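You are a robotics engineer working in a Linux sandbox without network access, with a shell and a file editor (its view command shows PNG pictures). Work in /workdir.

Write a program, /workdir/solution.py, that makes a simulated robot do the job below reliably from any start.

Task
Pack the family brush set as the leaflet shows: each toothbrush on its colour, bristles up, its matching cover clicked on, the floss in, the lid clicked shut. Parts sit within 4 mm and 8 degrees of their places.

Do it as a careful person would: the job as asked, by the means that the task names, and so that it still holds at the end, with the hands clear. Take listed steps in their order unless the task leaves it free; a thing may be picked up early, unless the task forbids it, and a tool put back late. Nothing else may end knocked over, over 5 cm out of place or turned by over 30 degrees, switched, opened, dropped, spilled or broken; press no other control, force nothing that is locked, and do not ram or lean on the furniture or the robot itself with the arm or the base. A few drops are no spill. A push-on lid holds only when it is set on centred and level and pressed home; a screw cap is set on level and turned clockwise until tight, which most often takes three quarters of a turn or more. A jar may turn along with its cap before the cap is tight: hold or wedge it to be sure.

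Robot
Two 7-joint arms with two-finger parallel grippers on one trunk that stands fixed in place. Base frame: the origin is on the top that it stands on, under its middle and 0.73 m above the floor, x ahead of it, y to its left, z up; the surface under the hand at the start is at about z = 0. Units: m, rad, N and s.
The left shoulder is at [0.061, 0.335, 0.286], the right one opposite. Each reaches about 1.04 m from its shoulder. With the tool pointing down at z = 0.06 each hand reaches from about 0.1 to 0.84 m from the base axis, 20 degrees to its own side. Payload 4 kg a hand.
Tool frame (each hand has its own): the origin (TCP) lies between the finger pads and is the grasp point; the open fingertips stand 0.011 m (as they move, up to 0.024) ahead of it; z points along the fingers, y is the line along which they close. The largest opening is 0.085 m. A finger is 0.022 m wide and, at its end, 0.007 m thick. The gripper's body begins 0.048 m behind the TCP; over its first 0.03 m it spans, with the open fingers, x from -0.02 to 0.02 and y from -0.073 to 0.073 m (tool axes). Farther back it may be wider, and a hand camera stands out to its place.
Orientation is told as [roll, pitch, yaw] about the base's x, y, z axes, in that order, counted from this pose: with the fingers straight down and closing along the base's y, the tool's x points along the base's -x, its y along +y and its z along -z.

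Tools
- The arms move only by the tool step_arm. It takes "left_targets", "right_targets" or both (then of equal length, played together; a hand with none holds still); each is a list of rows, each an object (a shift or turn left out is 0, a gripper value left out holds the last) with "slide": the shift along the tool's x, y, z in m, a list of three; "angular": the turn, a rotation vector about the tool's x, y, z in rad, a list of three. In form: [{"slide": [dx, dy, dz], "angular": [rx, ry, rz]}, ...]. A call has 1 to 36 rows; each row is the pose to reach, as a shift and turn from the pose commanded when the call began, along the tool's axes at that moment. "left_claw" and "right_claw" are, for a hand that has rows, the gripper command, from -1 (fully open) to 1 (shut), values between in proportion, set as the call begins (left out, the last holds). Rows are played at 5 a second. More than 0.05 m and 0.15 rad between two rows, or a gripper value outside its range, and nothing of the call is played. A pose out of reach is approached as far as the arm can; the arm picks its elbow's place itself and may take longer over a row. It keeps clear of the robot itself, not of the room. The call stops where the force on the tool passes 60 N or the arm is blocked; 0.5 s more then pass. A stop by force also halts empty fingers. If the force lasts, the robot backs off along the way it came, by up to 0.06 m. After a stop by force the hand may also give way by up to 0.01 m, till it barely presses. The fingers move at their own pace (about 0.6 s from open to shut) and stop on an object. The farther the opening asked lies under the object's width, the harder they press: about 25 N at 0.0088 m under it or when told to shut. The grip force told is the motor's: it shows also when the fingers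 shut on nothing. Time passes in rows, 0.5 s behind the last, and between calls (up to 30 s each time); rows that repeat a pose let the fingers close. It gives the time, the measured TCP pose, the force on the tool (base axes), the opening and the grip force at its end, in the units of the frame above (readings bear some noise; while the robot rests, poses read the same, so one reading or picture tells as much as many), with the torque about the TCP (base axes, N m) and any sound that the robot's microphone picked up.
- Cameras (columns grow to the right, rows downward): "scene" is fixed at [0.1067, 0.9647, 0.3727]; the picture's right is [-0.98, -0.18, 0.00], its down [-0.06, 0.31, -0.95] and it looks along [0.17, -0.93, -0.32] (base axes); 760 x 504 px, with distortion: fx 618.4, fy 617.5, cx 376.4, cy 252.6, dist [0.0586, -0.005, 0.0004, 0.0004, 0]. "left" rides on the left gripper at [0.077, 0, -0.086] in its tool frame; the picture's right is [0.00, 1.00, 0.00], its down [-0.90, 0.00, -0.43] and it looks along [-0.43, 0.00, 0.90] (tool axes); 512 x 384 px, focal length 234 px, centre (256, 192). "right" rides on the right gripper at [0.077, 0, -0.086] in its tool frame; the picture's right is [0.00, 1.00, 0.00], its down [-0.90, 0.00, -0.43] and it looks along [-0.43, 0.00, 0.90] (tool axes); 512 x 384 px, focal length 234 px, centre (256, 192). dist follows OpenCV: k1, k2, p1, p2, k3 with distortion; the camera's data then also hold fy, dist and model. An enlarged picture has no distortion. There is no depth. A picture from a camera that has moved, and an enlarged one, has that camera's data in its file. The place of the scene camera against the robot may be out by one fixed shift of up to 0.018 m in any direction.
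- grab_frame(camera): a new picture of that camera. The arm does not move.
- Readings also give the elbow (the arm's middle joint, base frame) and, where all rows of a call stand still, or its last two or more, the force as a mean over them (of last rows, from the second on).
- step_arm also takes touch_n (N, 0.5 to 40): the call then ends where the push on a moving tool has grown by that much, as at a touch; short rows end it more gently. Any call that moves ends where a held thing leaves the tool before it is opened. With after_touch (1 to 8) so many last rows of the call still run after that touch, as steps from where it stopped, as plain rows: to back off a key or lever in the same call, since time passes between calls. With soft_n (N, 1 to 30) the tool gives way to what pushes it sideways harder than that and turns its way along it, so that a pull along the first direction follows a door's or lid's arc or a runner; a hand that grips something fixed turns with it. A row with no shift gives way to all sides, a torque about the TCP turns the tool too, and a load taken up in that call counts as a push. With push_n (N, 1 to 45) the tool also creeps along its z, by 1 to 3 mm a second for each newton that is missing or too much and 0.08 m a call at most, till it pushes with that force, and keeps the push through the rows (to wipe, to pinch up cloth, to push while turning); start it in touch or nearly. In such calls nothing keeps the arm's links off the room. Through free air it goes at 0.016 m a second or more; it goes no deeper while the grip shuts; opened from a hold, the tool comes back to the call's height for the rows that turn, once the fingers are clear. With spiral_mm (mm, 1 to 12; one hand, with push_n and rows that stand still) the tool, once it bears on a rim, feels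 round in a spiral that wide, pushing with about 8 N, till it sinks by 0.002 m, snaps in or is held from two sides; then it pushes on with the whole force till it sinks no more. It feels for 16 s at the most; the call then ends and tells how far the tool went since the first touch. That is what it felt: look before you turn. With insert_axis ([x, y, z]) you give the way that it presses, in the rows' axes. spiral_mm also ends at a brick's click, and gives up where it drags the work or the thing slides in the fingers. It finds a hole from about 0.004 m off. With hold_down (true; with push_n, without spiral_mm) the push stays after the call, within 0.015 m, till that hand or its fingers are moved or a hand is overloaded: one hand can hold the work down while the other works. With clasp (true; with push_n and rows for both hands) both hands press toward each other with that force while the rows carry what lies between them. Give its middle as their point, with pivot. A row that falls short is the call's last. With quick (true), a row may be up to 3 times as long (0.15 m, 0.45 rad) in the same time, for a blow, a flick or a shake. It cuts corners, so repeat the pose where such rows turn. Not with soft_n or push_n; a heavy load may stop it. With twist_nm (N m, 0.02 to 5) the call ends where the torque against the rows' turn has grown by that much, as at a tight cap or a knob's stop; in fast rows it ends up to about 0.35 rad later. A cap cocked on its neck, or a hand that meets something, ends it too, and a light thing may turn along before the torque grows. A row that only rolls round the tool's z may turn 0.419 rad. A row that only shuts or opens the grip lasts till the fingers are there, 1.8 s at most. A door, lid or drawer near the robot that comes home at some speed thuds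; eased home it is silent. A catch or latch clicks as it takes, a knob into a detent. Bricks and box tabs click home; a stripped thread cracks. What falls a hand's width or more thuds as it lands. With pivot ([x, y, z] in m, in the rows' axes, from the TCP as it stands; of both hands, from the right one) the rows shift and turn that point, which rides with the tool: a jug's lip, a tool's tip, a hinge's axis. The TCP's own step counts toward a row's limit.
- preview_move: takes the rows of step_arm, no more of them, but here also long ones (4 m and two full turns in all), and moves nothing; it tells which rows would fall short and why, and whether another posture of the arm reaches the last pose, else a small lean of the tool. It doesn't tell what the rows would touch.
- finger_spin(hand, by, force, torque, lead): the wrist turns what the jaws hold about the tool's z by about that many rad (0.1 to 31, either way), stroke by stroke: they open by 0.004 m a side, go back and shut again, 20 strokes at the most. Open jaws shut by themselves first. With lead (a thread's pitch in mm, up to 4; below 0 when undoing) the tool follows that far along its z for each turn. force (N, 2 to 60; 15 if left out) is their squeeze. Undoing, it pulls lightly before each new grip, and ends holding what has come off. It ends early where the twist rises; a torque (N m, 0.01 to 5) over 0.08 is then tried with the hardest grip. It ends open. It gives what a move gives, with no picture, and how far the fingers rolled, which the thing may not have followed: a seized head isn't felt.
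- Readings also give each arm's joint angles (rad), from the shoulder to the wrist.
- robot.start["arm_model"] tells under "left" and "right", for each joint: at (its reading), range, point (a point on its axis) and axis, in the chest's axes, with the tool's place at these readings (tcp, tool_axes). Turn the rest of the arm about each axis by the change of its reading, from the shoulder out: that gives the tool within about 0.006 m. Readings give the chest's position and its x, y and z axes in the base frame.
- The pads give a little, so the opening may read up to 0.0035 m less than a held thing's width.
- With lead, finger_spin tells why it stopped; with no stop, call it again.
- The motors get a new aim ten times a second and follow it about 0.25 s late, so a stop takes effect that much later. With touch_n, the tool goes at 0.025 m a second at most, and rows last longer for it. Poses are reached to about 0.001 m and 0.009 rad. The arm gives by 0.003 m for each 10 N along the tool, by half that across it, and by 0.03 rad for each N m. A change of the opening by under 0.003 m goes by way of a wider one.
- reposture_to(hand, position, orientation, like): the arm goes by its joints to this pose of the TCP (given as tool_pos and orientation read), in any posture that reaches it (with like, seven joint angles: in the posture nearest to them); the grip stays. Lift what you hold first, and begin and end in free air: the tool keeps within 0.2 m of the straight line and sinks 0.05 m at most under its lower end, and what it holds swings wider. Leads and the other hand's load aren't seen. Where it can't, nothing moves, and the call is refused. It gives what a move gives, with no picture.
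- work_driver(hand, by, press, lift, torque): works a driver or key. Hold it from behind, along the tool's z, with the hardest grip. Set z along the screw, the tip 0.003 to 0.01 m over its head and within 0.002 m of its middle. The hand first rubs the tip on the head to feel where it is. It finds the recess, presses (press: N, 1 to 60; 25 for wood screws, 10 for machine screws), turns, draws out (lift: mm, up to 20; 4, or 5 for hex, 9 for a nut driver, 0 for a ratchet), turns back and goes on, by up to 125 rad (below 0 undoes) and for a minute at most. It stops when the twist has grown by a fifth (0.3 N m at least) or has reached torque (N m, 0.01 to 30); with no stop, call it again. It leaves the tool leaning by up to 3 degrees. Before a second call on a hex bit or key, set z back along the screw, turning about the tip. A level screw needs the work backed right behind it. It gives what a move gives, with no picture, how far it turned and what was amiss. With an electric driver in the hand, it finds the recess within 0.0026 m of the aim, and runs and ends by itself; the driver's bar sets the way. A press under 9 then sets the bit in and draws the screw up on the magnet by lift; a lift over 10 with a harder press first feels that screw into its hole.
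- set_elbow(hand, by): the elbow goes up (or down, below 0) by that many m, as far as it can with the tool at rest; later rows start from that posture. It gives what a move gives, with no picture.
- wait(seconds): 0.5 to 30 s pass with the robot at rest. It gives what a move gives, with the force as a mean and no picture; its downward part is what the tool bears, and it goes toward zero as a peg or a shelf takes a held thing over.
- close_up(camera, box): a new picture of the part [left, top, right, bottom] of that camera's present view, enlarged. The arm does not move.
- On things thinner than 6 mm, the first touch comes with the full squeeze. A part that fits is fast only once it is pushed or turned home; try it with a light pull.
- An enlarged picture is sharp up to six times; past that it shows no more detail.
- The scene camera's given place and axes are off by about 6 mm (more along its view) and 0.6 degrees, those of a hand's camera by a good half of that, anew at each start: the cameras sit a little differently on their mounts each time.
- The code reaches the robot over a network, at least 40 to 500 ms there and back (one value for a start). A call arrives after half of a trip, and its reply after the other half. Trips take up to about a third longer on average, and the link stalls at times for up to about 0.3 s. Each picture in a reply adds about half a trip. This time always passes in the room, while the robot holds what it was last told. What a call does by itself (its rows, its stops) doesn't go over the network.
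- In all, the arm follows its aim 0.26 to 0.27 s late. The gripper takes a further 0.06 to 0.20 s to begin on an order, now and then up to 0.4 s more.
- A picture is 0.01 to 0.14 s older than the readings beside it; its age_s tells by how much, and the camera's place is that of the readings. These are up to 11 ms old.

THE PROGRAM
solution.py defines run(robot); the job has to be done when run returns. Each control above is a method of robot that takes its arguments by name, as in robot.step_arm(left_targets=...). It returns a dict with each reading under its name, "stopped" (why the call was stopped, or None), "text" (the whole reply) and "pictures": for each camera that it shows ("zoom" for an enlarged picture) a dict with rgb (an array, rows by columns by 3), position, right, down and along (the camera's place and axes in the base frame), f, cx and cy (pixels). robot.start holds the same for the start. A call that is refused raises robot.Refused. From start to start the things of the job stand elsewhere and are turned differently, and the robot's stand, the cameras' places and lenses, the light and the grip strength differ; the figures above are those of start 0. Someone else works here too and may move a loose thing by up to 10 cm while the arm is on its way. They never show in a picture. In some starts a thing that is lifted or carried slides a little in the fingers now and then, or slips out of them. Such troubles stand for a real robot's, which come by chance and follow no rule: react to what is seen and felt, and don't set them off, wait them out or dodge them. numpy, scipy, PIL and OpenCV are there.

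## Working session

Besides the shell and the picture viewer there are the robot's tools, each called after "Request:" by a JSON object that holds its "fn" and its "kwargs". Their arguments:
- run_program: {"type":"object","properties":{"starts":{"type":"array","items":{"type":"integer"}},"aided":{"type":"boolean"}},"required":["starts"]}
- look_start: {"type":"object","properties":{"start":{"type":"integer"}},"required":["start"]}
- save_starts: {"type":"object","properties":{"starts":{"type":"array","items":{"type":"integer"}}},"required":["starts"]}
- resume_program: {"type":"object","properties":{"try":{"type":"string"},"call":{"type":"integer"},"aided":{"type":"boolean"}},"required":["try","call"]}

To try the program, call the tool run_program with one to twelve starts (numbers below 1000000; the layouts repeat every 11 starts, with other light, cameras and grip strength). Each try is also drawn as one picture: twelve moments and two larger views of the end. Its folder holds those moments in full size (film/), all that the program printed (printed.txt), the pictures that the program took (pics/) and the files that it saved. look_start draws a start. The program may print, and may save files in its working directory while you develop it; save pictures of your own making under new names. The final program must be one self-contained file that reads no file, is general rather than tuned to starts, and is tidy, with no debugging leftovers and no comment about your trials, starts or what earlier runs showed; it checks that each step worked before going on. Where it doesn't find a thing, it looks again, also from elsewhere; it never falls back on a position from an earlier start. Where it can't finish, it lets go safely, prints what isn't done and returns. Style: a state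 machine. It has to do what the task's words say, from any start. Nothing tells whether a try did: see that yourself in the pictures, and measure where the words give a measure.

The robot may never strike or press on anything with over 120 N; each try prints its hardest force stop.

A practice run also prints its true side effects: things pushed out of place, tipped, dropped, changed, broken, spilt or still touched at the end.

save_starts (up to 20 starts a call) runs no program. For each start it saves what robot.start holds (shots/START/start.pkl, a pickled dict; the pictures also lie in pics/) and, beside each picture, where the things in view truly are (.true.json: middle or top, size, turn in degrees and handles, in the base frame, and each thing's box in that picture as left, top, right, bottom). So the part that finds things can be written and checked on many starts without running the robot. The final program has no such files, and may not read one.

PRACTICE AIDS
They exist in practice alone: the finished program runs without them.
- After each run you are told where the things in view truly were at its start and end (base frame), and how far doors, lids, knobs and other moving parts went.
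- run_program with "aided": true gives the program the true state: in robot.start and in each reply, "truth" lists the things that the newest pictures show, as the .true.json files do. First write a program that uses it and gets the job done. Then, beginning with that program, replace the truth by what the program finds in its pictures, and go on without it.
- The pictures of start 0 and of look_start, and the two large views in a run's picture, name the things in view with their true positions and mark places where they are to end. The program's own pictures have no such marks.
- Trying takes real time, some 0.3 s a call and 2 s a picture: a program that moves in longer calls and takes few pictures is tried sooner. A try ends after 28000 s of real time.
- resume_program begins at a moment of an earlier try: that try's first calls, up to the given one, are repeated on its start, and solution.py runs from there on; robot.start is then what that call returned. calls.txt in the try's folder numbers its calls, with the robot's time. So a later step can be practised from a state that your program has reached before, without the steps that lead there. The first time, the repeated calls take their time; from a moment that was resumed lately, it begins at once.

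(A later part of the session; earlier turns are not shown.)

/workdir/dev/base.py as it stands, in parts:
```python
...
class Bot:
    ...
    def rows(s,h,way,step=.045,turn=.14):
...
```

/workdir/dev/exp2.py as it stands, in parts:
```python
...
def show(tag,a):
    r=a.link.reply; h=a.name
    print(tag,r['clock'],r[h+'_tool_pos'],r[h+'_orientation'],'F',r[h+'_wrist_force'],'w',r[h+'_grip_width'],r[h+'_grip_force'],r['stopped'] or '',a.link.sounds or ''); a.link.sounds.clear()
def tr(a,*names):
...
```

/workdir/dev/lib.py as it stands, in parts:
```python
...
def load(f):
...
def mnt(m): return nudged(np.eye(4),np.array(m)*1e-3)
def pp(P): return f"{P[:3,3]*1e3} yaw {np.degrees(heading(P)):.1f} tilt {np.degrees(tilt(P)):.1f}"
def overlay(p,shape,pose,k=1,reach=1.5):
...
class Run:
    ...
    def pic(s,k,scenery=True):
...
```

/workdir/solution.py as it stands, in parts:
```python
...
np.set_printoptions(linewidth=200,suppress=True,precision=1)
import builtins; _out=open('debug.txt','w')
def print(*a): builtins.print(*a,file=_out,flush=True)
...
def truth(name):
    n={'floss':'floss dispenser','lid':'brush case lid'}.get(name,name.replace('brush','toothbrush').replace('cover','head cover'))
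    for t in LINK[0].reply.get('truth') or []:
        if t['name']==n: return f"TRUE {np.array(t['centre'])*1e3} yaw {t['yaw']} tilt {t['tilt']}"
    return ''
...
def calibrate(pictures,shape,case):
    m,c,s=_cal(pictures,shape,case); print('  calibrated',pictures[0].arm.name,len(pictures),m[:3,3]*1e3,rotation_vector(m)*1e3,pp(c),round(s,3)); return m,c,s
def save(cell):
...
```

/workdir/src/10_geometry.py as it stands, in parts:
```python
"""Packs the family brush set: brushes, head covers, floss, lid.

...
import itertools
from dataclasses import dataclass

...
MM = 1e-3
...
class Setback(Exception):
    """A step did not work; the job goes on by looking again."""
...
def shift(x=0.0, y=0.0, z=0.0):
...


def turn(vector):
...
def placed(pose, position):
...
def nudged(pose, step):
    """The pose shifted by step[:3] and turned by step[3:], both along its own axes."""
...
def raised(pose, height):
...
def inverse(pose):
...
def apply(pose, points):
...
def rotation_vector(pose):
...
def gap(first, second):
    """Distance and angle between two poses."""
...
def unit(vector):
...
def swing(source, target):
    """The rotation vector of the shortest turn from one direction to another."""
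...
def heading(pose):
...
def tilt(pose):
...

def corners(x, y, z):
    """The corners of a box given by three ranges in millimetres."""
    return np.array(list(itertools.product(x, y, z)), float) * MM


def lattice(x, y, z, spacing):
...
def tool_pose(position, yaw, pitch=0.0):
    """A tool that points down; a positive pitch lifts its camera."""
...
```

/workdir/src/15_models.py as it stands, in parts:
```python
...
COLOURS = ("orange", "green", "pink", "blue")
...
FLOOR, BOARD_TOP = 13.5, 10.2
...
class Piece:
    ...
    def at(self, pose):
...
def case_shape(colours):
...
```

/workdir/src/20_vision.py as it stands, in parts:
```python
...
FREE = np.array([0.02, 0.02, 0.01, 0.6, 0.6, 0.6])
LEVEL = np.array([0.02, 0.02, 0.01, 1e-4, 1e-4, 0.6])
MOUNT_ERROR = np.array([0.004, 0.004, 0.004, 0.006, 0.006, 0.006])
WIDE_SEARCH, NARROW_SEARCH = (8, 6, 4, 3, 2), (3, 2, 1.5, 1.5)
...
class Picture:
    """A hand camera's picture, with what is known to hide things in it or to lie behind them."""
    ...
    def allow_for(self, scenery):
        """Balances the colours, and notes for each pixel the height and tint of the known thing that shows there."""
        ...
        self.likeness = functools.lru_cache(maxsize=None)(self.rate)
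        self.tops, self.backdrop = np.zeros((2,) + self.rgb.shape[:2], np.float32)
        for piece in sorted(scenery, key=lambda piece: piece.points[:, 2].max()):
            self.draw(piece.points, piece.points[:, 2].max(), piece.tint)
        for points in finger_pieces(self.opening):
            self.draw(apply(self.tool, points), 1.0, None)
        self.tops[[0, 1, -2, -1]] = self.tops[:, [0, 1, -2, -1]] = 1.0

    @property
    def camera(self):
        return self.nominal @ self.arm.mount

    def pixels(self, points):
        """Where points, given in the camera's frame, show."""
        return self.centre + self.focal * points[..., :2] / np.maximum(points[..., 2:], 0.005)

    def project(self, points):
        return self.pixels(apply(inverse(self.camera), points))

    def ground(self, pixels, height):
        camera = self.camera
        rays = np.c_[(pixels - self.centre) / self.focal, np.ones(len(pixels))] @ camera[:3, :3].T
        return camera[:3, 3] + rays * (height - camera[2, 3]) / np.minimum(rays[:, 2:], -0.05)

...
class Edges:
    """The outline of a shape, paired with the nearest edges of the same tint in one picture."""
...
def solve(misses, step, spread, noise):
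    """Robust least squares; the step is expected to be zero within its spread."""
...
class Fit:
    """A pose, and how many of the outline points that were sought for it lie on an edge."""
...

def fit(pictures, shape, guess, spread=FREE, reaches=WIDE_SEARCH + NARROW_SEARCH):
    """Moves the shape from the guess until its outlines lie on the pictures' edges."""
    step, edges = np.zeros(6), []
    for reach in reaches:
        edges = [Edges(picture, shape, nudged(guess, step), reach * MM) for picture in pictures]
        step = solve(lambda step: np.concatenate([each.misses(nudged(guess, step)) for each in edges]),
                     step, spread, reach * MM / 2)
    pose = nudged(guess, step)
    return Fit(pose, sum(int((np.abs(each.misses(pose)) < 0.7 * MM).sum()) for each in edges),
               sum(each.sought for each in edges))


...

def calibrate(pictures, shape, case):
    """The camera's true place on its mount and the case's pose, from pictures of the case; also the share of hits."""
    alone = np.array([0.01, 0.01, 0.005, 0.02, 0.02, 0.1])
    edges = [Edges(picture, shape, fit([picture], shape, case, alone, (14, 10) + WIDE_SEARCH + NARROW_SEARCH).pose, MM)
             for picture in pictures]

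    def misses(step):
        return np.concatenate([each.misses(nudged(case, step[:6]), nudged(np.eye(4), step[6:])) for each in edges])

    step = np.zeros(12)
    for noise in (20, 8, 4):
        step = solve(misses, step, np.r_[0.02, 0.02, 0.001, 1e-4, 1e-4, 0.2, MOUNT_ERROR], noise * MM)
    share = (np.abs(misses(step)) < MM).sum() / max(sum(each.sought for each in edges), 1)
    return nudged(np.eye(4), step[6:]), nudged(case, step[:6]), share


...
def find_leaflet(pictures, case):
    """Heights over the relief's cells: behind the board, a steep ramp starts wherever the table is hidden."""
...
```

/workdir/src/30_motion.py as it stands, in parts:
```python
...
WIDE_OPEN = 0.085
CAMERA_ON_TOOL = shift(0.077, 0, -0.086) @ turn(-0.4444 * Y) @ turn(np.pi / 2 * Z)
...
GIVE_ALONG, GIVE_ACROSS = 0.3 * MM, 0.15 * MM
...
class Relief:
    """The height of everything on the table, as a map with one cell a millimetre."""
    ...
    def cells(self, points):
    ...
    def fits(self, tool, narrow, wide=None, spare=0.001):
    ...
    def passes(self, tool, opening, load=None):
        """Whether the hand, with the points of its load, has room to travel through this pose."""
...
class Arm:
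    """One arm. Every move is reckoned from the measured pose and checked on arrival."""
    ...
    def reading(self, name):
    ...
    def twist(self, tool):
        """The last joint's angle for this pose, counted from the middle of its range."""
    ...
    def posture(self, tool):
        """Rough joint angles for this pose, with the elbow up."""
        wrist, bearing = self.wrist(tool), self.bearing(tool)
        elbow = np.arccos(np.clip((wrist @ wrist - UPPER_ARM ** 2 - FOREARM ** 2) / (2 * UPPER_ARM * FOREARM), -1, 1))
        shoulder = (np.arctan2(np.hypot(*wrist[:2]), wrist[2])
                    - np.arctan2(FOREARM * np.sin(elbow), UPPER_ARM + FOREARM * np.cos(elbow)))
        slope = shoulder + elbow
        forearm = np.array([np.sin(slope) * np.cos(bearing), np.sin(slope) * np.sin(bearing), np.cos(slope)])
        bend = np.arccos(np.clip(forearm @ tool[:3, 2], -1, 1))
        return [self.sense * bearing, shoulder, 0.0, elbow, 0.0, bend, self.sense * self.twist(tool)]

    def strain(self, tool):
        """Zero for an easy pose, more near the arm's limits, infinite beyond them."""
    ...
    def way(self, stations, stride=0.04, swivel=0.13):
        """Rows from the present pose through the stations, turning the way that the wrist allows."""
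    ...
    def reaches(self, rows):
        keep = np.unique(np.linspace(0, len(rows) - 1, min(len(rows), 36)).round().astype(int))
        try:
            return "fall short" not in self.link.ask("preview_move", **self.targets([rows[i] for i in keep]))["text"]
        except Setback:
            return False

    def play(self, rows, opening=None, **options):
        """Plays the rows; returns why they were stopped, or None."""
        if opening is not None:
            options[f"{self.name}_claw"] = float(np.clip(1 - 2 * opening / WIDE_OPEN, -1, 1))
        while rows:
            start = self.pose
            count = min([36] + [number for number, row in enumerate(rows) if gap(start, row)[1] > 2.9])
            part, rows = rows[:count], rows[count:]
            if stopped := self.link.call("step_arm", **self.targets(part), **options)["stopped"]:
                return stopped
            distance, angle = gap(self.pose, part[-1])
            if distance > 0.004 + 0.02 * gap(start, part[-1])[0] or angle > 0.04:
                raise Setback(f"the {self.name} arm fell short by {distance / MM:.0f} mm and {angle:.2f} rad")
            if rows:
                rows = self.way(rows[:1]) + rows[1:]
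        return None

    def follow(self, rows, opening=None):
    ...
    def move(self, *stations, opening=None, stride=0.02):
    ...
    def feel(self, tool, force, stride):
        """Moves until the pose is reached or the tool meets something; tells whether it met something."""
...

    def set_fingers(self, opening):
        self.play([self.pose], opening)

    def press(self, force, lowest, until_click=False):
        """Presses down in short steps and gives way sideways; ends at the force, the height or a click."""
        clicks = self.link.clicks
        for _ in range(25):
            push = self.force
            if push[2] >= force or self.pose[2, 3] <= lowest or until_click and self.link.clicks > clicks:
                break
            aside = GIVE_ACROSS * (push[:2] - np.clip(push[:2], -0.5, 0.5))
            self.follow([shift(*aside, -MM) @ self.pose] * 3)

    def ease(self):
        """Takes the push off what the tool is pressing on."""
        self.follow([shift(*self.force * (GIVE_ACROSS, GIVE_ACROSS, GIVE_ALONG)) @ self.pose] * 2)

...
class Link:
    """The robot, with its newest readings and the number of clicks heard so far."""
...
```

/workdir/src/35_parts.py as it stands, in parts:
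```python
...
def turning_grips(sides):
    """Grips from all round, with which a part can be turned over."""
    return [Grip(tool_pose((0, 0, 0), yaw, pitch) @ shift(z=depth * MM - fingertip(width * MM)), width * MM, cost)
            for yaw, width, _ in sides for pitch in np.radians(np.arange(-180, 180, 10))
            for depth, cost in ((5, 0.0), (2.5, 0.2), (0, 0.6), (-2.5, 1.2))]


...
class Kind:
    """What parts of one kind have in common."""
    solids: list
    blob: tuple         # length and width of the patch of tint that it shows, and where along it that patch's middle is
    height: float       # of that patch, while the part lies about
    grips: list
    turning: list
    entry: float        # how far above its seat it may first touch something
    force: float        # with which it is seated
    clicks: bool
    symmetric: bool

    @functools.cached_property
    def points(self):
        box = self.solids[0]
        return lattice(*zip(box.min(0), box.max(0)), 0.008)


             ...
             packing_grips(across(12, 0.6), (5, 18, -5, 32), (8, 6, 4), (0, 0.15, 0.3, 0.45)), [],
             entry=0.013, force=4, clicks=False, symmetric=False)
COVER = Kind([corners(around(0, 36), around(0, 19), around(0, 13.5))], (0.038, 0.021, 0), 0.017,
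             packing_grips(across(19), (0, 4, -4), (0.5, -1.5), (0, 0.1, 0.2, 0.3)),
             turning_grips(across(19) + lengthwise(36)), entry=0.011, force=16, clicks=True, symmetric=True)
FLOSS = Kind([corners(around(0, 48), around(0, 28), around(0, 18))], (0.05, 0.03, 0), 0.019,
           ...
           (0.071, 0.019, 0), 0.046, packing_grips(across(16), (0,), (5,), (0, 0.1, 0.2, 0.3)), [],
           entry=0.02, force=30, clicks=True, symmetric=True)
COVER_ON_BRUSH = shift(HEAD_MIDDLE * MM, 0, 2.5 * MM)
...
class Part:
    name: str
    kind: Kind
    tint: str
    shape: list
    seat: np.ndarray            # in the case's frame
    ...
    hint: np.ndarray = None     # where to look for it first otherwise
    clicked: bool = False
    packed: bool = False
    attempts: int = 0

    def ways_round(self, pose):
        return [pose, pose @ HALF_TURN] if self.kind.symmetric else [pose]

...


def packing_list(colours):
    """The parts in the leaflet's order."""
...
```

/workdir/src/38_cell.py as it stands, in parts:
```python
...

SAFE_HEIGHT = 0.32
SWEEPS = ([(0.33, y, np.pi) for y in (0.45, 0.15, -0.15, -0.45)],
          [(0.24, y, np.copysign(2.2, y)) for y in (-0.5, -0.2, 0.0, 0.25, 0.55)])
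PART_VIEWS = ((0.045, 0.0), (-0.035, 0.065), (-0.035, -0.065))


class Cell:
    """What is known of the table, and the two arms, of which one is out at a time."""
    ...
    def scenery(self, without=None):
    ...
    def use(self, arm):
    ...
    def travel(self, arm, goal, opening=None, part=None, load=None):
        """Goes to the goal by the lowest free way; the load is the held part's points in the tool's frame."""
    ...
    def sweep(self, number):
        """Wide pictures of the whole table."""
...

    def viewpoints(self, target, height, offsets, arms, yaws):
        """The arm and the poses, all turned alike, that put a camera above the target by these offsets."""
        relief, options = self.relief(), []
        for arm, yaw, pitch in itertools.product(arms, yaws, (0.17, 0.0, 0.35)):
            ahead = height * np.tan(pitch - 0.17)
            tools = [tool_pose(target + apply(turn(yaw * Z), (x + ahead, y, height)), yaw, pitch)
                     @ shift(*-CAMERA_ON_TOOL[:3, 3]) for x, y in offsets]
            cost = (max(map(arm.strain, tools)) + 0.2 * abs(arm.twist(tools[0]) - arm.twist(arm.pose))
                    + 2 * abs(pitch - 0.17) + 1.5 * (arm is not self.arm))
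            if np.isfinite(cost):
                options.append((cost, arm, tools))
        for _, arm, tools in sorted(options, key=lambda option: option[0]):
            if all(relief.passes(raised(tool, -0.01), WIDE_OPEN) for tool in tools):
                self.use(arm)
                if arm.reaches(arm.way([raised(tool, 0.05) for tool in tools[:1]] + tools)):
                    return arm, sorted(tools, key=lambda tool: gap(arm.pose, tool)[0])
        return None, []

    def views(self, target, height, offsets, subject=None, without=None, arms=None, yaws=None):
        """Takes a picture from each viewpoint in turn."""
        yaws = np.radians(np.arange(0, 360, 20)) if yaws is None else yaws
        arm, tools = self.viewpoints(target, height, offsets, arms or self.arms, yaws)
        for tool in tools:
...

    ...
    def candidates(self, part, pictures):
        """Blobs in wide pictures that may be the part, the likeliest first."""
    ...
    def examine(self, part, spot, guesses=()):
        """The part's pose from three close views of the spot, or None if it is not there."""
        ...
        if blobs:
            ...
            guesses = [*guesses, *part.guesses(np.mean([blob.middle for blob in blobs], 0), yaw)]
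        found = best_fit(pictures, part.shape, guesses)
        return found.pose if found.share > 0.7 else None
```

```bash
cd /workdir; python - <<'E'
s=open('src/20_vision.py').read()
a=s.index('def fit(pictures'); b=s.index('def calibrate(')
s=s[:a]+'''def fit(pictures, shape, guess, spread=FREE, reaches=WIDE_SEARCH + NARROW_SEARCH, axes=None):
    """Moves the shape from the guess until its outlines lie on the pictures' edges.

    The spread tells how far it is likely to be off along and about its own axes, or those of another pose.
    """
    axes = guess if axes is None else axes
    offset, step, edges = inverse(axes) @ guess, np.zeros(6), []
    for reach in reaches:
        edges = [Edges(picture, shape, nudged(axes, step) @ offset, reach * MM) for picture in pictures]
        step = solve(lambda step: np.concatenate([each.misses(nudged(axes, step) @ offset) for each in edges]),
                     step, spread, reach * MM / 2)
    pose = nudged(axes, step) @ offset
    return Fit(pose, sum(int((np.abs(each.misses(pose)) < 0.7 * MM).sum()) for each in edges),
               sum(each.sought for each in edges))


def best_fit(pictures, shape, guesses, spread=FREE):
    """The best fit from any of the guesses; exactly level, unless the pictures speak against that."""
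    def best(poses, reaches, count=1):
        return sorted((fit(pictures, shape, pose, spread, reaches) for pose in poses), key=lambda each: -each.merit)[:count]

    poses = [each.pose for each in best(guesses, WIDE_SEARCH, 2)]
    if spread is FREE:
        poses += [poses[0] @ turn(np.pi * axis) for axis in (X, Y, Z)]
    found, = best(poses, NARROW_SEARCH)
    if tilt(found.pose) < 0.2:
        level = fit(pictures, shape, levelled(found.pose), LEVEL, NARROW_SEARCH)
        if level.share > found.share - 0.03:
            return level
    return found


'''+s[b:]
s=s.replace('''LEVEL = np.array([0.02, 0.02, 0.01, 1e-4, 1e-4, 0.6])
''','''NEARLY_LEVEL = np.array([0.02, 0.02, 0.01, 0.002, 0.02, 0.6])
LEVEL = np.array([0.02, 0.02, 0.01, 1e-4, 1e-4, 0.6])
SLIDING = np.array([0.02, 0.02, 1e-4, 1e-4, 1e-4, 0.3])
IN_FINGERS = np.array([0.004, 0.0005, 0.002, 0.002, 0.1, 0.005])
''')
open('src/20_vision.py','w').write(s)

s=open('src/10_geometry.py').read()
s=s.replace('''def corners(x, y, z):''','''def levelled(pose):
    return placed(turn(heading(pose) * Z), pose[:3, 3])


def corners(x, y, z):''')
s=s.replace("from dataclasses import dataclass","from dataclasses import dataclass, replace")
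open('src/10_geometry.py','w').write(s)

s=open('src/35_parts.py').read()
s=s.replace("for pitch in np.radians(np.arange(-180, 180, 10))\n            for depth, cost in ((5, 0.0), (2.5, 0.2), (0, 0.6), (-2.5, 1.2))]","for pitch in np.radians(np.arange(-180, 180, 15))\n            for depth, cost in ((4, 0.5), (1.5, 0.8), (-1, 1.5))]")
s=s.replace('''    symmetric: bool

''','''    symmetric: bool
    spread: np.ndarray  # how it may lie

''')
s=s.replace("clicks=False, symmetric=False)","clicks=False, symmetric=False, spread=FREE)")
s=s.replace("force=16, clicks=True, symmetric=True)","force=16, clicks=True, symmetric=True, spread=FREE)")
s=s.replace("force=30, clicks=True, symmetric=True)","force=30, clicks=True, symmetric=True, spread=NEARLY_LEVEL)")
s=s.replace('''    def ways_round(self, pose):''','''    @property
    def outline(self):
        return np.concatenate([piece.points for piece in self.shape])

    def lose(self, hint):
        self.pose, self.hint, self.packed = None, hint, False

    def ways_round(self, pose):''')
open('src/35_parts.py','w').write(s)

s=open('src/38_cell.py').read()
a=s.index('    def viewpoints('); b=s.index('    def views(')
s=s[:a]+'''    def viewpoints(self, target, height, offsets, arms, yaws):
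        """The arm and the poses, all turned alike, that put a camera above the target by these offsets."""
        relief = self.relief()
        for aside in (0.0, 0.05, 0.1):
            above, options = target + aside * unit(OPEN_MIDDLE - target * (1, 1, 0)), []
            for arm, yaw, pitch in itertools.product(arms, yaws, (0.17, 0.0, 0.35)):
                ahead = height * np.tan(pitch - 0.17)
                tools = [tool_pose(above + apply(turn(yaw * Z), (x + ahead, y, height)), yaw, pitch)
                         @ shift(*-CAMERA_ON_TOOL[:3, 3]) for x, y in offsets]
                cost = (max(map(arm.strain, tools)) + 0.2 * abs(arm.twist(tools[0]) - arm.twist(arm.pose))
                        + 2 * abs(pitch - 0.17) + 1.5 * (arm is not self.arm)
                        + 10 * max((target - above) @ tools[0][:3, 0], 0))
                if np.isfinite(cost):
                    options.append((cost, arm, tools))
            for _, arm, tools in sorted(options, key=lambda option: option[0]):
                if all(relief.passes(raised(tool, -0.01), WIDE_OPEN) for tool in tools):
                    self.use(arm)
                    if arm.reaches(arm.way([raised(tools[0], 0.05), *tools])):
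                        return arm, sorted(tools, key=lambda tool: gap(arm.pose, tool)[0])
        return None, []

'''+s[b:]
s=s.replace("SAFE_HEIGHT = 0.32\n","SAFE_HEIGHT = 0.32\nOPEN_MIDDLE = np.array([0.36, 0.0, 0.0])\nGOOD_FIT = 0.72\n")
s=s.replace('''        found = best_fit(pictures, part.shape, guesses)
        return found.pose if found.share > 0.7 else None
''','''        found = best_fit(pictures, part.shape, guesses, part.kind.spread)
        return found.pose if found.share > GOOD_FIT else None

    def seat(self, part, arm):
        """Where the part belongs; for a cover, that goes by where its brush lies."""
        if part.brush and part.brush.pose is not None:
            height = (arm.case @ part.brush.seat)[2, 3]
            return levelled(placed(part.brush.pose, (*part.brush.pose[:2, 3], height))) @ COVER_ON_BRUSH
        return arm.case @ part.seat

    def note(self, part, pose):
        """Notes where the part has been seen, and whether that counts as packed."""
        misses = [gap(pose, seat) for seat in part.ways_round(self.arm.case @ part.seat)]
        seated = any(distance < SEAT_DISTANCE and angle < SEAT_ANGLE for distance, angle in misses)
        part.pose, part.packed = pose, seated and part.clicked == part.kind.clicks
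''')
s=s.replace("GOOD_FIT = 0.72\n","GOOD_FIT = 0.72\nSEAT_DISTANCE, SEAT_ANGLE = 0.003, np.radians(6)\n")
open('src/38_cell.py','w').write(s)
E
cat > src/39_plan.py <<'E'
# ---------------------------------------------------------------------------------------------------- planning

HOVER, RELEASE = 0.04, 0.005
MOST_LEAN = np.radians(70)
SLANTS = np.radians((0, 15, -15, 28, -28))


@dataclass
class Plan:
    """Which arm takes a part with which grip and opening, and in which pose it lets it go."""
    cost: float
    arm: Arm
    grip: Grip
    opening: float
    target: np.ndarray = None
    seats: bool = False


def cheapest_first(plans):
    return sorted((plan for plan in plans if plan and np.isfinite(plan.cost)), key=lambda plan: plan.cost)


class Planner:
    """Finds ways to bring a part to its seat: directly, or by setting it down in between to turn it or to change hands."""

    def __init__(self, cell, part):
        self.cell, self.part, self.relief = cell, part, cell.relief(part)

    def plans(self):
        pose = self.part.pose
        yield from self.direct(pose)
        upright = self.rests([np.zeros(3)])
        yield from self.detours(pose, upright, self.direct)
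        if self.part.kind.turning:
            on_edge = self.rests([np.pi / 2 * X, -np.pi / 2 * X])
            yield from self.detours(pose, on_edge, lambda rest: self.detours(rest, upright, self.direct))

    def grasps(self, pose, grips):
        plans = []
        for grip in grips:
            tool = pose @ grip.tool
            lean, way_in = np.arccos(np.clip(-tool[2, 2], -1, 1)), [tool @ shift(z=-back) for back in (0, HOVER / 2, HOVER)]
            for spare, cost in ((0.016, 0.0), (0.01, 0.3), (0.005, 1.0)) if lean < MOST_LEAN else ():
                if all(self.relief.fits(step, grip.width, grip.width + spare) for step in way_in):
                    plans += [Plan(grip.cost + cost + lean ** 2 + max(map(arm.strain, way_in[::2]))
                                   + 0.3 * (arm is not self.cell.arm), arm, grip, grip.width + spare)
                              for arm in self.cell.arms]
                    break
        return cheapest_first(plans)

    def ending(self, grasp, target, cost=0.0, seats=False):
        """The grasp as a plan that ends with the part in the target pose, if the hand has room there."""
        tool = target @ grasp.grip.tool
        lean = np.arccos(np.clip(-tool[2, 2], -1, 1))
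        for drop in (0.0,) if seats else (0.0, 0.003):
            if lean < MOST_LEAN and self.relief.fits(raised(tool, drop), grasp.grip.width, grasp.grip.width + RELEASE):
                cost += grasp.cost + lean ** 2 + 200 * drop + grasp.arm.strain(tool)
                return replace(grasp, cost=cost, target=raised(target, drop), seats=seats)
        return None

    def direct(self, pose):
        yield from cheapest_first(self.ending(grasp, seat, seats=True) for grasp in self.grasps(pose, self.part.kind.grips)
                                  for seat in self.part.ways_round(self.cell.seat(self.part, grasp.arm)))

    def resting(self, pose):
        """The pose, moved up or down until the part stands on the board."""
        board = self.cell.arm.case[2, 3] + BOARD_TOP * MM
        return raised(pose, board - apply(pose, self.part.kind.solids[0])[:, 2].min())

    def rests(self, attitudes):
        """Poses on free spots of the board, those nearest to the open middle of the table first."""
        kind, case, rests = self.part.kind, self.cell.arm.case, []
        box = kind.solids[0]
        footprint = lattice(*zip(box.min(0) - 0.015, box.max(0) + 0.015), 0.007)
        spots = apply(case, lattice((-0.065, 0.135), (-0.36, 0.36), (0, 0), 0.04))
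        for spot in sorted(spots, key=lambda spot: np.linalg.norm((spot - OPEN_MIDDLE) * (2, 1, 0))):
            for yaw, attitude in itertools.product(np.radians(np.arange(0, 360, 30)), attitudes):
                pose = self.resting(shift(*spot) @ turn(yaw * Z) @ turn(attitude))
                heights = self.relief.height[self.relief.cells(apply(pose, footprint))]
                if np.abs(heights - case[2, 3] - BOARD_TOP * MM).max() < MM:
                    rests.append(pose)
            if len(rests) >= 72 * len(attitudes):
                break
        return rests

    def set_downs(self, grasps, rest):
        """Plans that leave the part at rest there; one that can be turned over may be let go aslant and settles."""
        for grasp, slant in itertools.product(grasps, SLANTS if self.part.kind.turning else (0.0,)):
            target = self.resting(rest @ turn(slant * grasp.grip.tool[:3, 1])) if slant else rest
            yield self.ending(grasp, target, 4 * slant ** 2 + 0.5 * abs(slant))

    def detours(self, pose, rests, onward):
        """Plans that set the part down in one of the poses of rest from which there is a way onward."""
        grasps, options = self.grasps(pose, self.part.kind.grips + self.part.kind.turning), []
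        for rest in rests:
            upward = [grasp for grasp in grasps if (rest @ grasp.grip.tool)[2, 2] < -np.cos(MOST_LEAN + SLANTS.max())]
            options += [(plan, rest) for plan in cheapest_first(self.set_downs(upward[:30], rest))[:1]]
        options.sort(key=lambda option: option[0].cost)
        for first in range(0, len(options), 8):
            rated = [(plan, next(onward(rest), None)) for plan, rest in options[first:first + 8]]
            yield from cheapest_first(replace(plan, cost=plan.cost + then.cost) for plan, then in rated if then)


E
cat > src/40_job.py <<'E'
# ------------------------------------------------------------------------------------------------------ the job

MOST_ATTEMPTS, MOST_SETBACKS = 8, 40
WIDTH_TOLERANCE = 0.0025
TOUCH = 4.0


class State(enum.Enum):
    SURVEY = "find the case and the leaflet"
    CALIBRATE = "calibrate the hands' cameras on the case"
    CHOOSE = "choose what to do next"
    SEARCH = "find a part and measure how it lies"
    PICK = "take it"
    SET_ASIDE = "set it down, to take it anew"
    SEAT = "put it in its place and press it home"
    VERIFY = "check the case and all that is in it"
    RECOVER = "let go and get clear after a setback"
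    FINISH = "park the arms and report"
    DONE = "done"


class Job:
    """The state machine: each state is a method that checks its own result and returns the next state."""

    def __init__(self, robot):
        self.cell = Cell(robot)
        self.overview, self.sweeps, self.setbacks = [], itertools.count(), 0
        self.part = self.plan = self.held = None        # held: the part's pose in the tool's frame, while it is in the hand
        self.calibrated, self.verified = set(), True

    def run(self):
        state = State.SURVEY
        while state is not State.DONE:
            try:
                state = getattr(self, state.name.lower())()
            except Setback as setback:
                print(f"Could not {state.value}{f' ({self.part.name})' if self.part else ''}: {setback}")
                self.setbacks += 1
                state = State.RECOVER if self.setbacks < MOST_SETBACKS else State.FINISH

    def survey(self):
        cell, number = self.cell, next(self.sweeps)
        if number > 5 and not cell.parts:
            return State.FINISH
        self.overview = cell.sweep(number)
        score, case, colours = max(map(find_case, self.overview), key=lambda found: found[0])
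        if score < 0.35:
            raise Setback("the case is not in sight")
        for arm in cell.arms:
            arm.case = case
        cell.case_shape, cell.leaflet = case_shape(colours), find_leaflet(self.overview, case)
        cell.parts = cell.parts if self.calibrated else packing_list(colours)
        self.calibrated = set()
        return State.CALIBRATE

    def calibrate(self):
        cell = self.cell
        for arm in sorted(cell.arms, key=lambda arm: arm is not cell.arm):
            cell.calibrate(arm)
            self.calibrated.add(arm)
        cell.leaflet = find_leaflet(self.overview, cell.arm.case)
        return State.CHOOSE

    def choose(self):
        """Every part is located before any is moved, so that the hands can keep clear of them all."""
        if len(self.calibrated) < len(self.cell.arms):
            return State.SURVEY
        if not self.verified:
            return State.VERIFY
        unpacked = [part for part in self.cell.parts if not part.packed]
        if not unpacked or unpacked[0].attempts >= MOST_ATTEMPTS:
            return State.FINISH
        unseen = [part for part in unpacked if part.pose is None and (part is unpacked[0] or not part.sought)]
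        self.part = (unseen + unpacked)[0]
        return State.SEARCH if unseen else State.PICK

    def wide_looks(self, part):
        """Ever wider looks for the part: the pictures at hand, a view from over where it was, new sweeps of the table."""
        if part.hint is None:
            yield self.overview
        else:
            yield list(self.cell.views(part.hint[:3, 3] * (1, 1, 0), 0.3, PART_VIEWS[1:]))
        for _ in SWEEPS:
            self.overview = self.cell.sweep(next(self.sweeps))
            yield self.overview

    def search(self):
        cell, part, tried = self.cell, self.part, []
        part.sought = True
        pose = None if part.hint is None else cell.examine(part, part.hint[:3, 3], [part.hint])
        looks = self.wide_looks(part)
        while pose is None and (pictures := next(looks, None)) is not None:
            for blob in cell.candidates(part, pictures)[:4]:
                if pose is None and all(np.linalg.norm(blob.middle - spot) > 0.02 for spot in tried):
                    tried.append(blob.middle)
                    pose = cell.examine(part, blob.middle)
        if pose is None:
            part.attempts += 3
            raise Setback("it is nowhere to be seen")
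        cell.note(part, pose)
        return State.CHOOSE

    def pick(self):
        cell, part = self.cell, self.part
        part.attempts += 1
        plan = self.plan = next(filter(self.reachable, itertools.islice(Planner(cell, part).plans(), 40)), None)
        if plan is None:
            part.lose(part.pose)
            raise Setback("no grip reaches it")
        arm, pose = plan.arm, part.pose
        cell.travel(arm, pose @ plan.grip.tool @ shift(z=-HOVER), plan.opening)
        part.lose(pose)
        picture = arm.picture(cell.scenery(), apply(pose, part.outline * 1.3))
        seen = fit([picture], part.shape, pose, SLIDING, axes=shift(*pose[:3, 3]))
        if seen.share < 0.6 or gap(seen.pose, pose)[0] > 0.005:
            raise Setback("it is no longer where it was")
        tool = seen.pose @ plan.grip.tool
        arm.move(tool @ shift(z=-HOVER / 2))
        if arm.feel(tool, 2 * TOUCH, 0.003):
            raise Setback("the fingers met something")
        arm.set_fingers(0.0)
        if abs(arm.opening - plan.grip.width) > WIDTH_TOLERANCE:
            raise Setback(f"the fingers closed to {arm.opening / MM:.1f} mm")
        self.held, part.clicked = inverse(plan.grip.tool), False
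        for cover in cell.parts:
            if cover.brush is part and cover.clicked:
                cover.lose(cell.seat(cover, arm))
        arm.move(raised(arm.pose, 0.016), stride=0.005)
        return State.SEAT if plan.seats else State.SET_ASIDE

    def reachable(self, plan):
        arm, start, end = plan.arm, self.part.pose @ plan.grip.tool, plan.target @ plan.grip.tool
        self.cell.use(arm)
        return arm.reaches(arm.way([raised(start, 0.1), start @ shift(z=-HOVER), start, raised(start, 0.03),
                                    raised(end, 0.03), end]))

    def carry(self, pose):
        """Brings the held part to the pose, and checks that it is still in the hand."""
        arm = self.plan.arm
        self.cell.travel(arm, pose @ inverse(self.held), load=apply(self.held, self.part.kind.points))
        if abs(arm.opening - self.plan.grip.width) > WIDTH_TOLERANCE:
            raise Setback("it has slipped")

    def let_go(self):
        """Opens the fingers a little and draws them back."""
        arm = self.cell.arm
        if self.held is not None:
            self.part.lose(arm.pose @ self.held)
            self.held = None
        arm.set_fingers(min(arm.opening + RELEASE, WIDE_OPEN))
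        arm.move(arm.pose @ shift(z=-0.025), stride=0.006)

    def set_aside(self):
        arm, target = self.plan.arm, self.plan.target
        self.carry(raised(target, 0.02))
        if arm.feel(target @ inverse(self.held), TOUCH, 0.002):
            arm.ease()
        self.let_go()
        return State.CHOOSE

    def look_in_hand(self):
        """Measures how the part sits in the fingers."""
        arm, part = self.plan.arm, self.part
        picture = arm.picture(self.cell.scenery(), apply(arm.pose @ self.held, part.outline * 1.3))
        pads = picture.tool @ shift(z=self.held[2, 3])
        seen = max((fit([picture], part.shape, pads @ turn(pitch * Y) @ inverse(pads) @ picture.tool @ self.held,
                        IN_FINGERS, axes=pads) for pitch in (0, -0.15, 0.15)), key=lambda each: each.merit)
        if seen.share < 0.6:
            raise Setback("it cannot be made out in the hand")
        self.held = inverse(picture.tool) @ seen.pose

    def look_at_brush(self):
        """Measures where the brush lies that the held cover goes on."""
        arm, brush = self.plan.arm, self.part.brush
        pose = self.cell.seat(self.part, arm) @ inverse(COVER_ON_BRUSH)
        in_hand = [piece.at(arm.pose @ self.held) for piece in self.part.shape]
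        picture = arm.picture(self.cell.scenery(brush) + in_hand, apply(pose, corners((-100, -20), (-20, 20), (0,))))
        seen = fit([picture], brush.shape, pose, SLIDING * (1, 1, 1, 1, 1, 0.01), NARROW_SEARCH)
        if seen.share < 0.6:
            self.verified = False
            raise Setback("its brush is not where it was")
        brush.pose = seen.pose

    def seat(self):
        cell, part, arm, kind = self.cell, self.part, self.plan.arm, self.part.kind
        back = -0.025 * (self.plan.target @ self.plan.grip.tool)[:3, 0] * (1, 1, 0) * (kind is COVER)
        self.carry(shift(*back + 0.03 * Z) @ self.plan.target)
        if kind is COVER:
            self.look_at_brush()
        self.look_in_hand()
        seat = min(part.ways_round(cell.seat(part, arm)), key=lambda pose: gap(pose, self.plan.target)[1])
        goal = seat @ inverse(self.held)
        if not cell.relief().fits(goal, self.plan.grip.width, self.plan.grip.width + RELEASE, -0.001):
            raise Setback("it has slid too far in the fingers")
        arm.move(raised(goal, 0.025), raised(goal, kind.entry + 0.003), stride=0.01)
        arm.move(raised(goal, kind.entry + 0.002))
        clicks, self.verified = cell.link.clicks, False
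        arm.feel(raised(goal, 0.001), TOUCH, 0.0015)
        arm.press(kind.force, goal[2, 3] - 0.004, kind.clicks and cell.link.clicks == clicks)
        arm.ease()
        part.clicked = kind.clicks and cell.link.clicks > clicks
        self.let_go()
        part.pose = part.hint
        return State.VERIFY

    def verify(self):
        """Checks the case and the parts in it from three sides; any part in doubt is then looked at closely."""
        cell, lid = self.cell, self.cell.parts[-1]
        self.verified = True
        if self.part is lid and lid.pose is not None:
            lid.lose(lid.pose)
            return State.CHOOSE
        case = cell.arm.case
        subject = apply(case, corners((-92, 92), (-106, 106), (FLOOR, 35)))
        pictures = list(cell.views(subject.mean(0), 0.22, CASE_VIEWS, subject))
        seen = fit(pictures, cell.case_shape, cell.arm.case, SLIDING)
        if seen.share < 0.6 or gap(seen.pose, cell.arm.case)[0] > 0.0015:
            self.calibrated.discard(cell.arm)
            raise Setback("the case is not where it was")
        for part in cell.parts:
            if part.packed or part is self.part and part.pose is not None:
                for picture in pictures:
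                    picture.allow_for(cell.scenery(part))
                seen = best_fit(pictures, part.shape, [part.pose], NEARLY_LEVEL)
                cell.note(part, seen.pose)
                if seen.share < GOOD_FIT or not part.packed:
                    part.lose(seen.pose)
        return State.CHOOSE

    def recover(self):
        arm = self.cell.arm
        if arm is not None:
            if self.held is not None and arm.opening > 0.004:
                arm.feel(raised(arm.pose, -0.06), TOUCH, 0.002)
                arm.ease()
                self.verified = False
            self.let_go()
        return State.CHOOSE

    def finish(self):
        for step in [self.recover] * (self.held is not None) + [functools.partial(self.cell.park, arm) for arm in self.cell.arms]:
            try:
                step()
            except Setback as setback:
                print(f"Could not get clear: {setback}")
        missing = [part.name for part in self.cell.parts if not part.packed] if self.cell.parts else ["the whole set"]
        print(f"Not packed: {', '.join(missing)}." if missing else "The set is packed and the lid has clicked shut.")
        return State.DONE


def run(robot):
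    Job(robot).run()
E
python - <<'E'
s=open('/workdir/src/35_parts.py').read()
s=s.replace("    clicked: bool = False\n","    sought: bool = False\n    clicked: bool = False\n")
open('/workdir/src/35_parts.py','w').write(s)
s=open('/workdir/src/38_cell.py').read()
s=s.replace("PART_VIEWS = ((0.045, 0.0), (-0.035, 0.065), (-0.035, -0.065))\n","PART_VIEWS = ((0.045, 0.0), (-0.035, 0.065), (-0.035, -0.065))\nCASE_VIEWS = ((0.06, 0.0), (0.0, 0.08), (0.0, -0.08))\n")
open('/workdir/src/38_cell.py','w').write(s)
s=open('/workdir/src/30_motion.py').read()
a=s.index('    def press(self'); b=s.index('    def ease(')
s=s[:a]+'''    def press(self, force, lowest, clicks):
        """Presses down in short steps and gives way sideways; ends at the force, the height or a click beyond that count."""
        for _ in range(25):
            push = self.force
            if push[2] >= force or self.pose[2, 3] <= lowest or self.link.clicks > clicks:
                break
            aside = GIVE_ACROSS * (push[:2] - np.clip(push[:2], -0.5, 0.5))
            self.follow([shift(*aside, -MM) @ self.pose] * 3)

'''+s[b:]
open('/workdir/src/30_motion.py','w').write(s)
s=open('/workdir/src/40_job.py').read()
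s=s.replace("kind.clicks and cell.link.clicks == clicks)","clicks)")
open('/workdir/src/40_job.py','w').write(s)
E
cat > dev/hooks.py <<'E'


# ---- development hooks
import pickle, time, traceback, sys
np.set_printoptions(linewidth=200,suppress=True,precision=1)
import builtins; _out=open('debug.txt','w')
def dbg(*a): builtins.print(*a,file=_out,flush=True)
def print(*a): dbg('!!',*a); builtins.print(*a)
LOG=[]; PICS=[]; T0=time.time()
def pp(P): return f"{P[:3,3]*1e3} yaw {np.degrees(heading(P)):.1f} tilt {np.degrees(tilt(P)):.1f}"
def pd(A,B):
    D=inverse(A)@B; return f"{D[:3,3]*1e3} rot {np.degrees(rotation_vector(D))}"
_call=Link.ask; NCALL=[0]; LINK=[None]; TRUTH={}; VERB=[False]
def call(self,control,**a):
    LINK[0]=self; NCALL[0]+=1
    try: r=_call(self,control,**a)
    except Setback as e: dbg('      REFUSED',e); raise
    if control=='preview_move' and 'fall short' in r['text']: dbg('      preview',NCALL[0],list(a),r['text'][r['text'].find('('):][:120].replace('\n',' '))
    for t in r.get('truth') or []: TRUTH[t['name']]=t
    if VERB[0] and control=='step_arm':
        n=JOB[0].cell.arm.name
        dbg('      step',NCALL[0],np.array(r[n+'_tool_pos'])*1e3,'F',np.array(r[n+'_wrist_force']),'w',round(r[n+'_grip_width']*1e3,1),(r['stopped'] or '')[:30],r.get('heard') or '')
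    elif r.get('heard'): dbg('      heard',r['heard'],'t',r.get('clock'))
    return r
Link.ask=call
_pl=Arm.play
def play(self,rows,opening=None,**o):
    a=self.pose
    try: return _pl(self,rows,opening,**o)
    except Setback as e:
        dbg('      SHORT',e,'from',pp(a),'to',pp(rows[-1]),'at',pp(self.pose),len(rows),'rows q',np.round(self.reading('joint angles'),2).tolist()); raise
Arm.play=play
def verbose(cls,name):
    f=getattr(cls,name)
    def g(self,*a,**k):
        old=VERB[0]; VERB[0]=True
        if name in('feel','press'): dbg('     ',name,(a[0]@inverse(self.bias))[:3,3]*1e3 if name=='feel' else '')
        try: return f(self,*a,**k)
        finally: VERB[0]=old
    setattr(cls,name,g)
for _n in ('feel','press','ease','set_fingers'): verbose(Arm,_n)
_pi=Picture.__init__
def pinit(self,shot,arm,scenery=()):
    self.no=len(PICS)
    PICS.append(dict(arm=arm.name,opening=arm.opening,mount=arm.mount,gains=arm.gains,scenery=[(p.points,p.tint) for p in scenery],truth=arm.link.reply.get('truth')))
    _pi(self,shot,arm,scenery)
Picture.__init__=pinit
def truth(name):
    t=TRUTH.get({'floss':'floss dispenser','lid':'brush case lid'}.get(name,name.replace('brush','toothbrush').replace('cover','head cover')))
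    return f"TRUE {np.array(t['centre'])*1e3} yaw {t['yaw']} tilt {t['tilt']}" if t else ''
def owner(shape): return next((p.name for p in JOB[0].cell.parts if p.shape is shape),'case')
_bf=best_fit
def best_fit(pictures,shape,guesses,spread=FREE):
    f=_bf(pictures,shape,guesses,spread); n=owner(shape); who=sys._getframe(1).f_code.co_name
    part=next(p for p in JOB[0].cell.parts if p.name==n)
    rel=min((w for w in part.ways_round(JOB[0].cell.arm.case@part.seat)),key=lambda w:gap(w,f.pose)[1])
    where=('seat'+pd(rel,f.pose)) if gap(rel,f.pose)[0]<.015 else pp(f.pose)
    if who!='verify' or part is JOB[0].part or f.share<.8 or gap(rel,f.pose)[0]>.002: dbg(f'   {who} {n} pics {[p.no for p in pictures]} {where} share {f.share:.2f}/{f.sought}',truth(n))
    LOG.append(dict(what=who,pics=[p.no for p in pictures],name=n,guesses=guesses,pose=f.pose,share=f.share))
    return f
_fit=fit
def fit(pictures,shape,guess,spread=FREE,reaches=WIDE_SEARCH+NARROW_SEARCH,axes=None):
    f=_fit(pictures,shape,guess,spread,reaches,axes); fr=sys._getframe(1); who=fr.f_code.co_name
    if who=='<genexpr>': who=fr.f_back.f_code.co_name
    if who in('pick','look_in_hand','look_at_brush','verify','recheck'):
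        n=owner(shape); ref=pictures[0].tool@JOB[0].held if who=='look_in_hand' else guess
        dbg(f'   {who} {n} pics {[p.no for p in pictures]} {pd(ref,f.pose)} share {f.share:.2f}/{f.sought}',truth(n) if who=='pick' else '')
        LOG.append(dict(what=who,pics=[p.no for p in pictures],name=n,guesses=[guess],axes=axes,spread=spread,pose=f.pose,share=f.share))
    return f
_cal=calibrate
def calibrate(pictures,shape,case):
    m,c,s=_cal(pictures,shape,case); dbg('  calibrated',pictures[0].arm.name,len(pictures),m[:3,3]*1e3,rotation_vector(m)*1e3,pp(c),round(s,3)); return m,c,s
JOB=[None]
def staged(name):
    f=getattr(Job,name)
    def g(self):
        JOB[0]=self
        if name!='choose': dbg(name.upper(),self.part.name if self.part else '',f"call {NCALL[0]} t {self.cell.link.reply['clock']:.0f}")
        return f(self)
    setattr(Job,name,g)
for _s in State:
    if hasattr(Job,_s.name.lower()): staged(_s.name.lower())
_rch=Job.reachable
def reachable(self,plan):
    ok=_rch(self,plan); g=plan.grip.tool
    dbg('   plan',ok,plan.arm.name,f'cost {plan.cost:.1f} grip',g[:3,3]*1e3,'z',np.round(g[:3,2],2).tolist(),'x',np.round(g[:3,0],2).tolist(),f'w {plan.grip.width*1e3:.0f} open {plan.opening*1e3:.0f}','SEAT' if plan.seats else 'aside '+pp(plan.target)); return ok
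Job.reachable=reachable
def save(cell):
    pickle.dump(dict(log=LOG,pics=PICS,mounts={a.name:a.mount for a in cell.arms},gains={a.name:a.gains for a in cell.arms},cases={a.name:a.case for a in cell.arms},
      leaflet=None if cell.leaflet is None else cell.leaflet[::4,::4]),open('log.pkl','wb'))
    dbg('calls',NCALL[0],'pics',len(PICS),'clock',cell.link.reply['clock'],'real',round(time.time()-T0))
def run(robot):
    job=Job(robot)
    try: job.run()
    except Exception: dbg(traceback.format_exc()); raise
    finally: save(job.cell)
E
sed -i 's/\[1-3\]\*/[1-4]*/' dev/lib.py
cat > /tmp/plan.py <<'E'
from lib import *
import pickle
class FakeRobot:
    def __init__(s,st): s.start=pickle.load(open(f'/workdir/shots/{st}/start.pkl','rb'))
def build(n,st):
    r=Run(n,st); cell=Cell(FakeRobot(st)); cell.case_shape=case_shape(COLOURS); cell.parts=packing_list(COLOURS)
    for a in cell.arms: a.case=r.d['cases'][a.name]
    cell.arm=cell.arms[0]; cell.leaflet=cv2.resize(r.d['leaflet'],Relief.SIZE[::-1]); return r,cell
if __name__=='__main__':
  for st in (0,1,3,7):
    r,cell=build(15,st); P={p.name:p for p in cell.parts}
    for e in r.log: P[e['name']].pose=best_fit([r.pic(k) for k in e['pics']],P[e['name']].shape,e['guesses'],P[e['name']].kind.spread).pose
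    if st==7: P['green brush'].pose=shift(.165,.379,.026)@turn(np.pi/2*Z)
    for part in cell.parts:
        for hop in range(4):
            t=time.time(); plan=next(Planner(cell,part).plans(),None)
            if plan is None: print(st,part.name,'NONE'); break
            g=plan.grip.tool; lean=lambda T: round(float(np.degrees(np.arccos(np.clip(-T[2,2],-1,1)))))
            print(st,part.name,plan.arm.name,f'cost {plan.cost:.1f}',g[:3,3]*1e3,'x',np.round(g[:3,0],1).tolist(),f'w {plan.grip.width*1e3:.0f} open {plan.opening*1e3:.0f} lean',lean(part.pose@g),lean(plan.target@g),'SEAT' if plan.seats else 'aside '+pp(plan.target),f'{time.time()-t:.1f}s')
            cell.arm=plan.arm
            if plan.seats: break
            T=plan.target; up=np.argmax(abs(T[2,:3])); v=T[:3,up]*np.sign(T[2,up]); part.pose=Planner(cell,part).resting(placed(turn(swing(v,Z))@T,T[:3,3]))
        part.pose=cell.arm.case@part.seat
E
ls shots | head -30 | tr '\n' ' '; ./py /tmp/plan.py
```

```text
0 1 10 2 3 4 5 6 7 8 9 0 orange brush left cost 1.4 [ 1.41  0.   17.37] x [-1.0, 0.0, -0.1] w 12 open 28 lean 9 9 SEAT 0.2s
0 green brush right cost 1.7 [-2.09  0.   18.17] x [1.0, -0.0, 0.3] w 12 open 28 lean 17 17 SEAT 0.1s
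0 pink brush left cost 0.3 [ 5.    0.   15.99] x [-1.0, 0.0, 0.0] w 12 open 28 lean 0 0 SEAT 0.2s
0 blue brush left cost 1.8 [12.09  0.   22.17] x [-1.0, 0.0, 0.3] w 12 open 28 lean 17 17 SEAT 0.1s
0 orange cover left cost 1.3 [11.17  0.   19.34] x [-0.9, 0.0, 0.5] w 19 open 35 lean 3 15 aside [369.63  10.94  21.96] yaw 0.0 tilt 15.0 2.4s
0 orange cover left cost 0.0 [ 0.    0.   23.33] x [-1.0, 0.0, 0.0] w 19 open 35 lean 0 0 SEAT 0.2s
0 green cover left cost 0.0 [ 0.    0.   23.33] x [-1.0, 0.0, 0.0] w 19 open 35 lean 0 0 SEAT 0.2s
0 pink cover left cost 1.0 [-0.    5.46 20.38] x [-0.0, 1.0, -0.3] w 36 open 52 lean 18 15 aside [369.63  10.94  17.53] yaw 0.0 tilt 0.0 3.2s
0 pink cover left cost 0.0 [ 0.    0.   23.33] x [-1.0, 0.0, 0.0] w 19 open 35 lean 0 0 SEAT 0.2s
0 blue cover NONE
0 floss left cost 1.7 [-0.    3.13 22.88] x [-0.0, 1.0, -0.1] w 48 open 64 lean 9 9 SEAT 0.0s
0 lid left cost 0.2 [-2.39  0.   19.91] x [-1.0, 0.0, -0.1] w 16 open 32 lean 6 6 SEAT 0.0s
1 orange brush left cost 1.2 [ 1.41  0.   17.37] x [-1.0, 0.0, -0.1] w 12 open 28 lean 9 9 SEAT 0.2s
1 green brush right cost 1.7 [-2.09  0.   18.17] x [1.0, -0.0, 0.3] w 12 open 28 lean 17 17 SEAT 0.1s
1 pink brush left cost 0.3 [ 5.    0.   15.99] x [-1.0, 0.0, 0.0] w 12 open 28 lean 0 0 SEAT 0.1s
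1 blue brush left cost 1.6 [12.09  0.   22.17] x [-1.0, 0.0, 0.3] w 12 open 28 lean 17 17 SEAT 0.1s
1 orange cover left cost 0.0 [ 0.    0.   23.33] x [-1.0, 0.0, 0.0] w 19 open 35 lean 0 0 SEAT 0.1s
1 green cover left cost 1.1 [ 4.74 -0.   27.04] x [1.0, -0.0, -0.2] w 19 open 29 lean 11 11 SEAT 0.1s
1 pink cover left cost 1.3 [11.04 -0.   25.52] x [1.0, -0.0, -0.3] w 19 open 35 lean 18 17 SEAT 0.0s
1 blue cover left cost 0.0 [ 0.    0.   23.33] x [-1.0, 0.0, 0.0] w 19 open 35 lean 0 0 SEAT 0.2s
1 floss NONE
1 lid left cost 0.2 [ 0.    0.   18.93] x [-1.0, 0.0, 0.0] w 16 open 32 lean 0 0 SEAT 0.0s
3 orange brush left cost 0.3 [ 1.41  0.   17.37] x [-1.0, 0.0, -0.1] w 12 open 28 lean 9 9 SEAT 0.2s
3 green brush right cost 0.9 [ 5.    0.   15.99] x [1.0, -0.0, 0.0] w 12 open 28 lean 0 0 SEAT 0.1s
3 pink brush left cost 0.3 [ 5.    0.   15.99] x [-1.0, 0.0, 0.0] w 12 open 28 lean 0 0 SEAT 0.2s
3 blue brush right cost 1.5 [ 5.    0.   19.99] x [1.0, -0.0, 0.0] w 12 open 28 lean 0 0 SEAT 0.1s
3 orange cover NONE
3 green cover NONE
3 pink cover right cost 0.0 [ 0.    0.   23.33] x [-1.0, 0.0, 0.0] w 19 open 35 lean 0 0 SEAT 0.1s
3 blue cover right cost 1.7 [-15.79   0.    15.79] x [0.7, -0.0, 0.7] w 19 open 35 lean 29 30 aside [410.11   9.91  21.59] yaw 0.0 tilt 15.0 1.6s
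3 blue cover right cost 0.0 [ 0.    0.   23.33] x [-1.0, 0.0, 0.0] w 19 open 35 lean 0 0 SEAT 0.1s
3 floss right cost 0.7 [ 0.    0.   21.47] x [-0.0, -1.0, 0.0] w 48 open 64 lean 13 0 SEAT 0.0s
3 lid right cost 1.0 [ 7.07 -0.   21.11] x [1.0, -0.0, -0.3] w 16 open 32 lean 17 17 SEAT 0.0s
7 orange brush right cost 1.6 [ 1.41  0.   17.37] x [1.0, -0.0, 0.1] w 12 open 28 lean 9 9 SEAT 0.2s
7 green brush NONE
7 pink brush right cost 1.4 [-2.09  0.   18.17] x [1.0, -0.0, 0.3] w 12 open 28 lean 17 17 SEAT 0.2s
7 blue brush right cost 1.5 [ 1.41  0.   21.37] x [1.0, -0.0, 0.1] w 12 open 28 lean 9 9 SEAT 0.1s
7 orange cover left cost 0.3 [ 0.    0.   23.33] x [-1.0, 0.0, 0.0] w 19 open 35 lean 0 0 SEAT 0.1s
7 green cover NONE
7 pink cover left cost 0.0 [ 0.    0.   23.33] x [1.0, -0.0, 0.0] w 19 open 35 lean 0 0 SEAT 0.2s
7 blue cover left cost 0.3 [-2.38  0.   24.31] x [-1.0, 0.0, -0.1] w 19 open 35 lean 16 6 SEAT 0.1s
7 floss left cost 1.6 [-0.    3.13 22.88] x [-0.0, 1.0, -0.1] w 48 open 64 lean 9 9 SEAT 0.0s
7 lid left cost 0.2 [-2.39  0.   19.91] x [-1.0, 0.0, -0.1] w 16 open 32 lean 6 6 SEAT 0.0s
```

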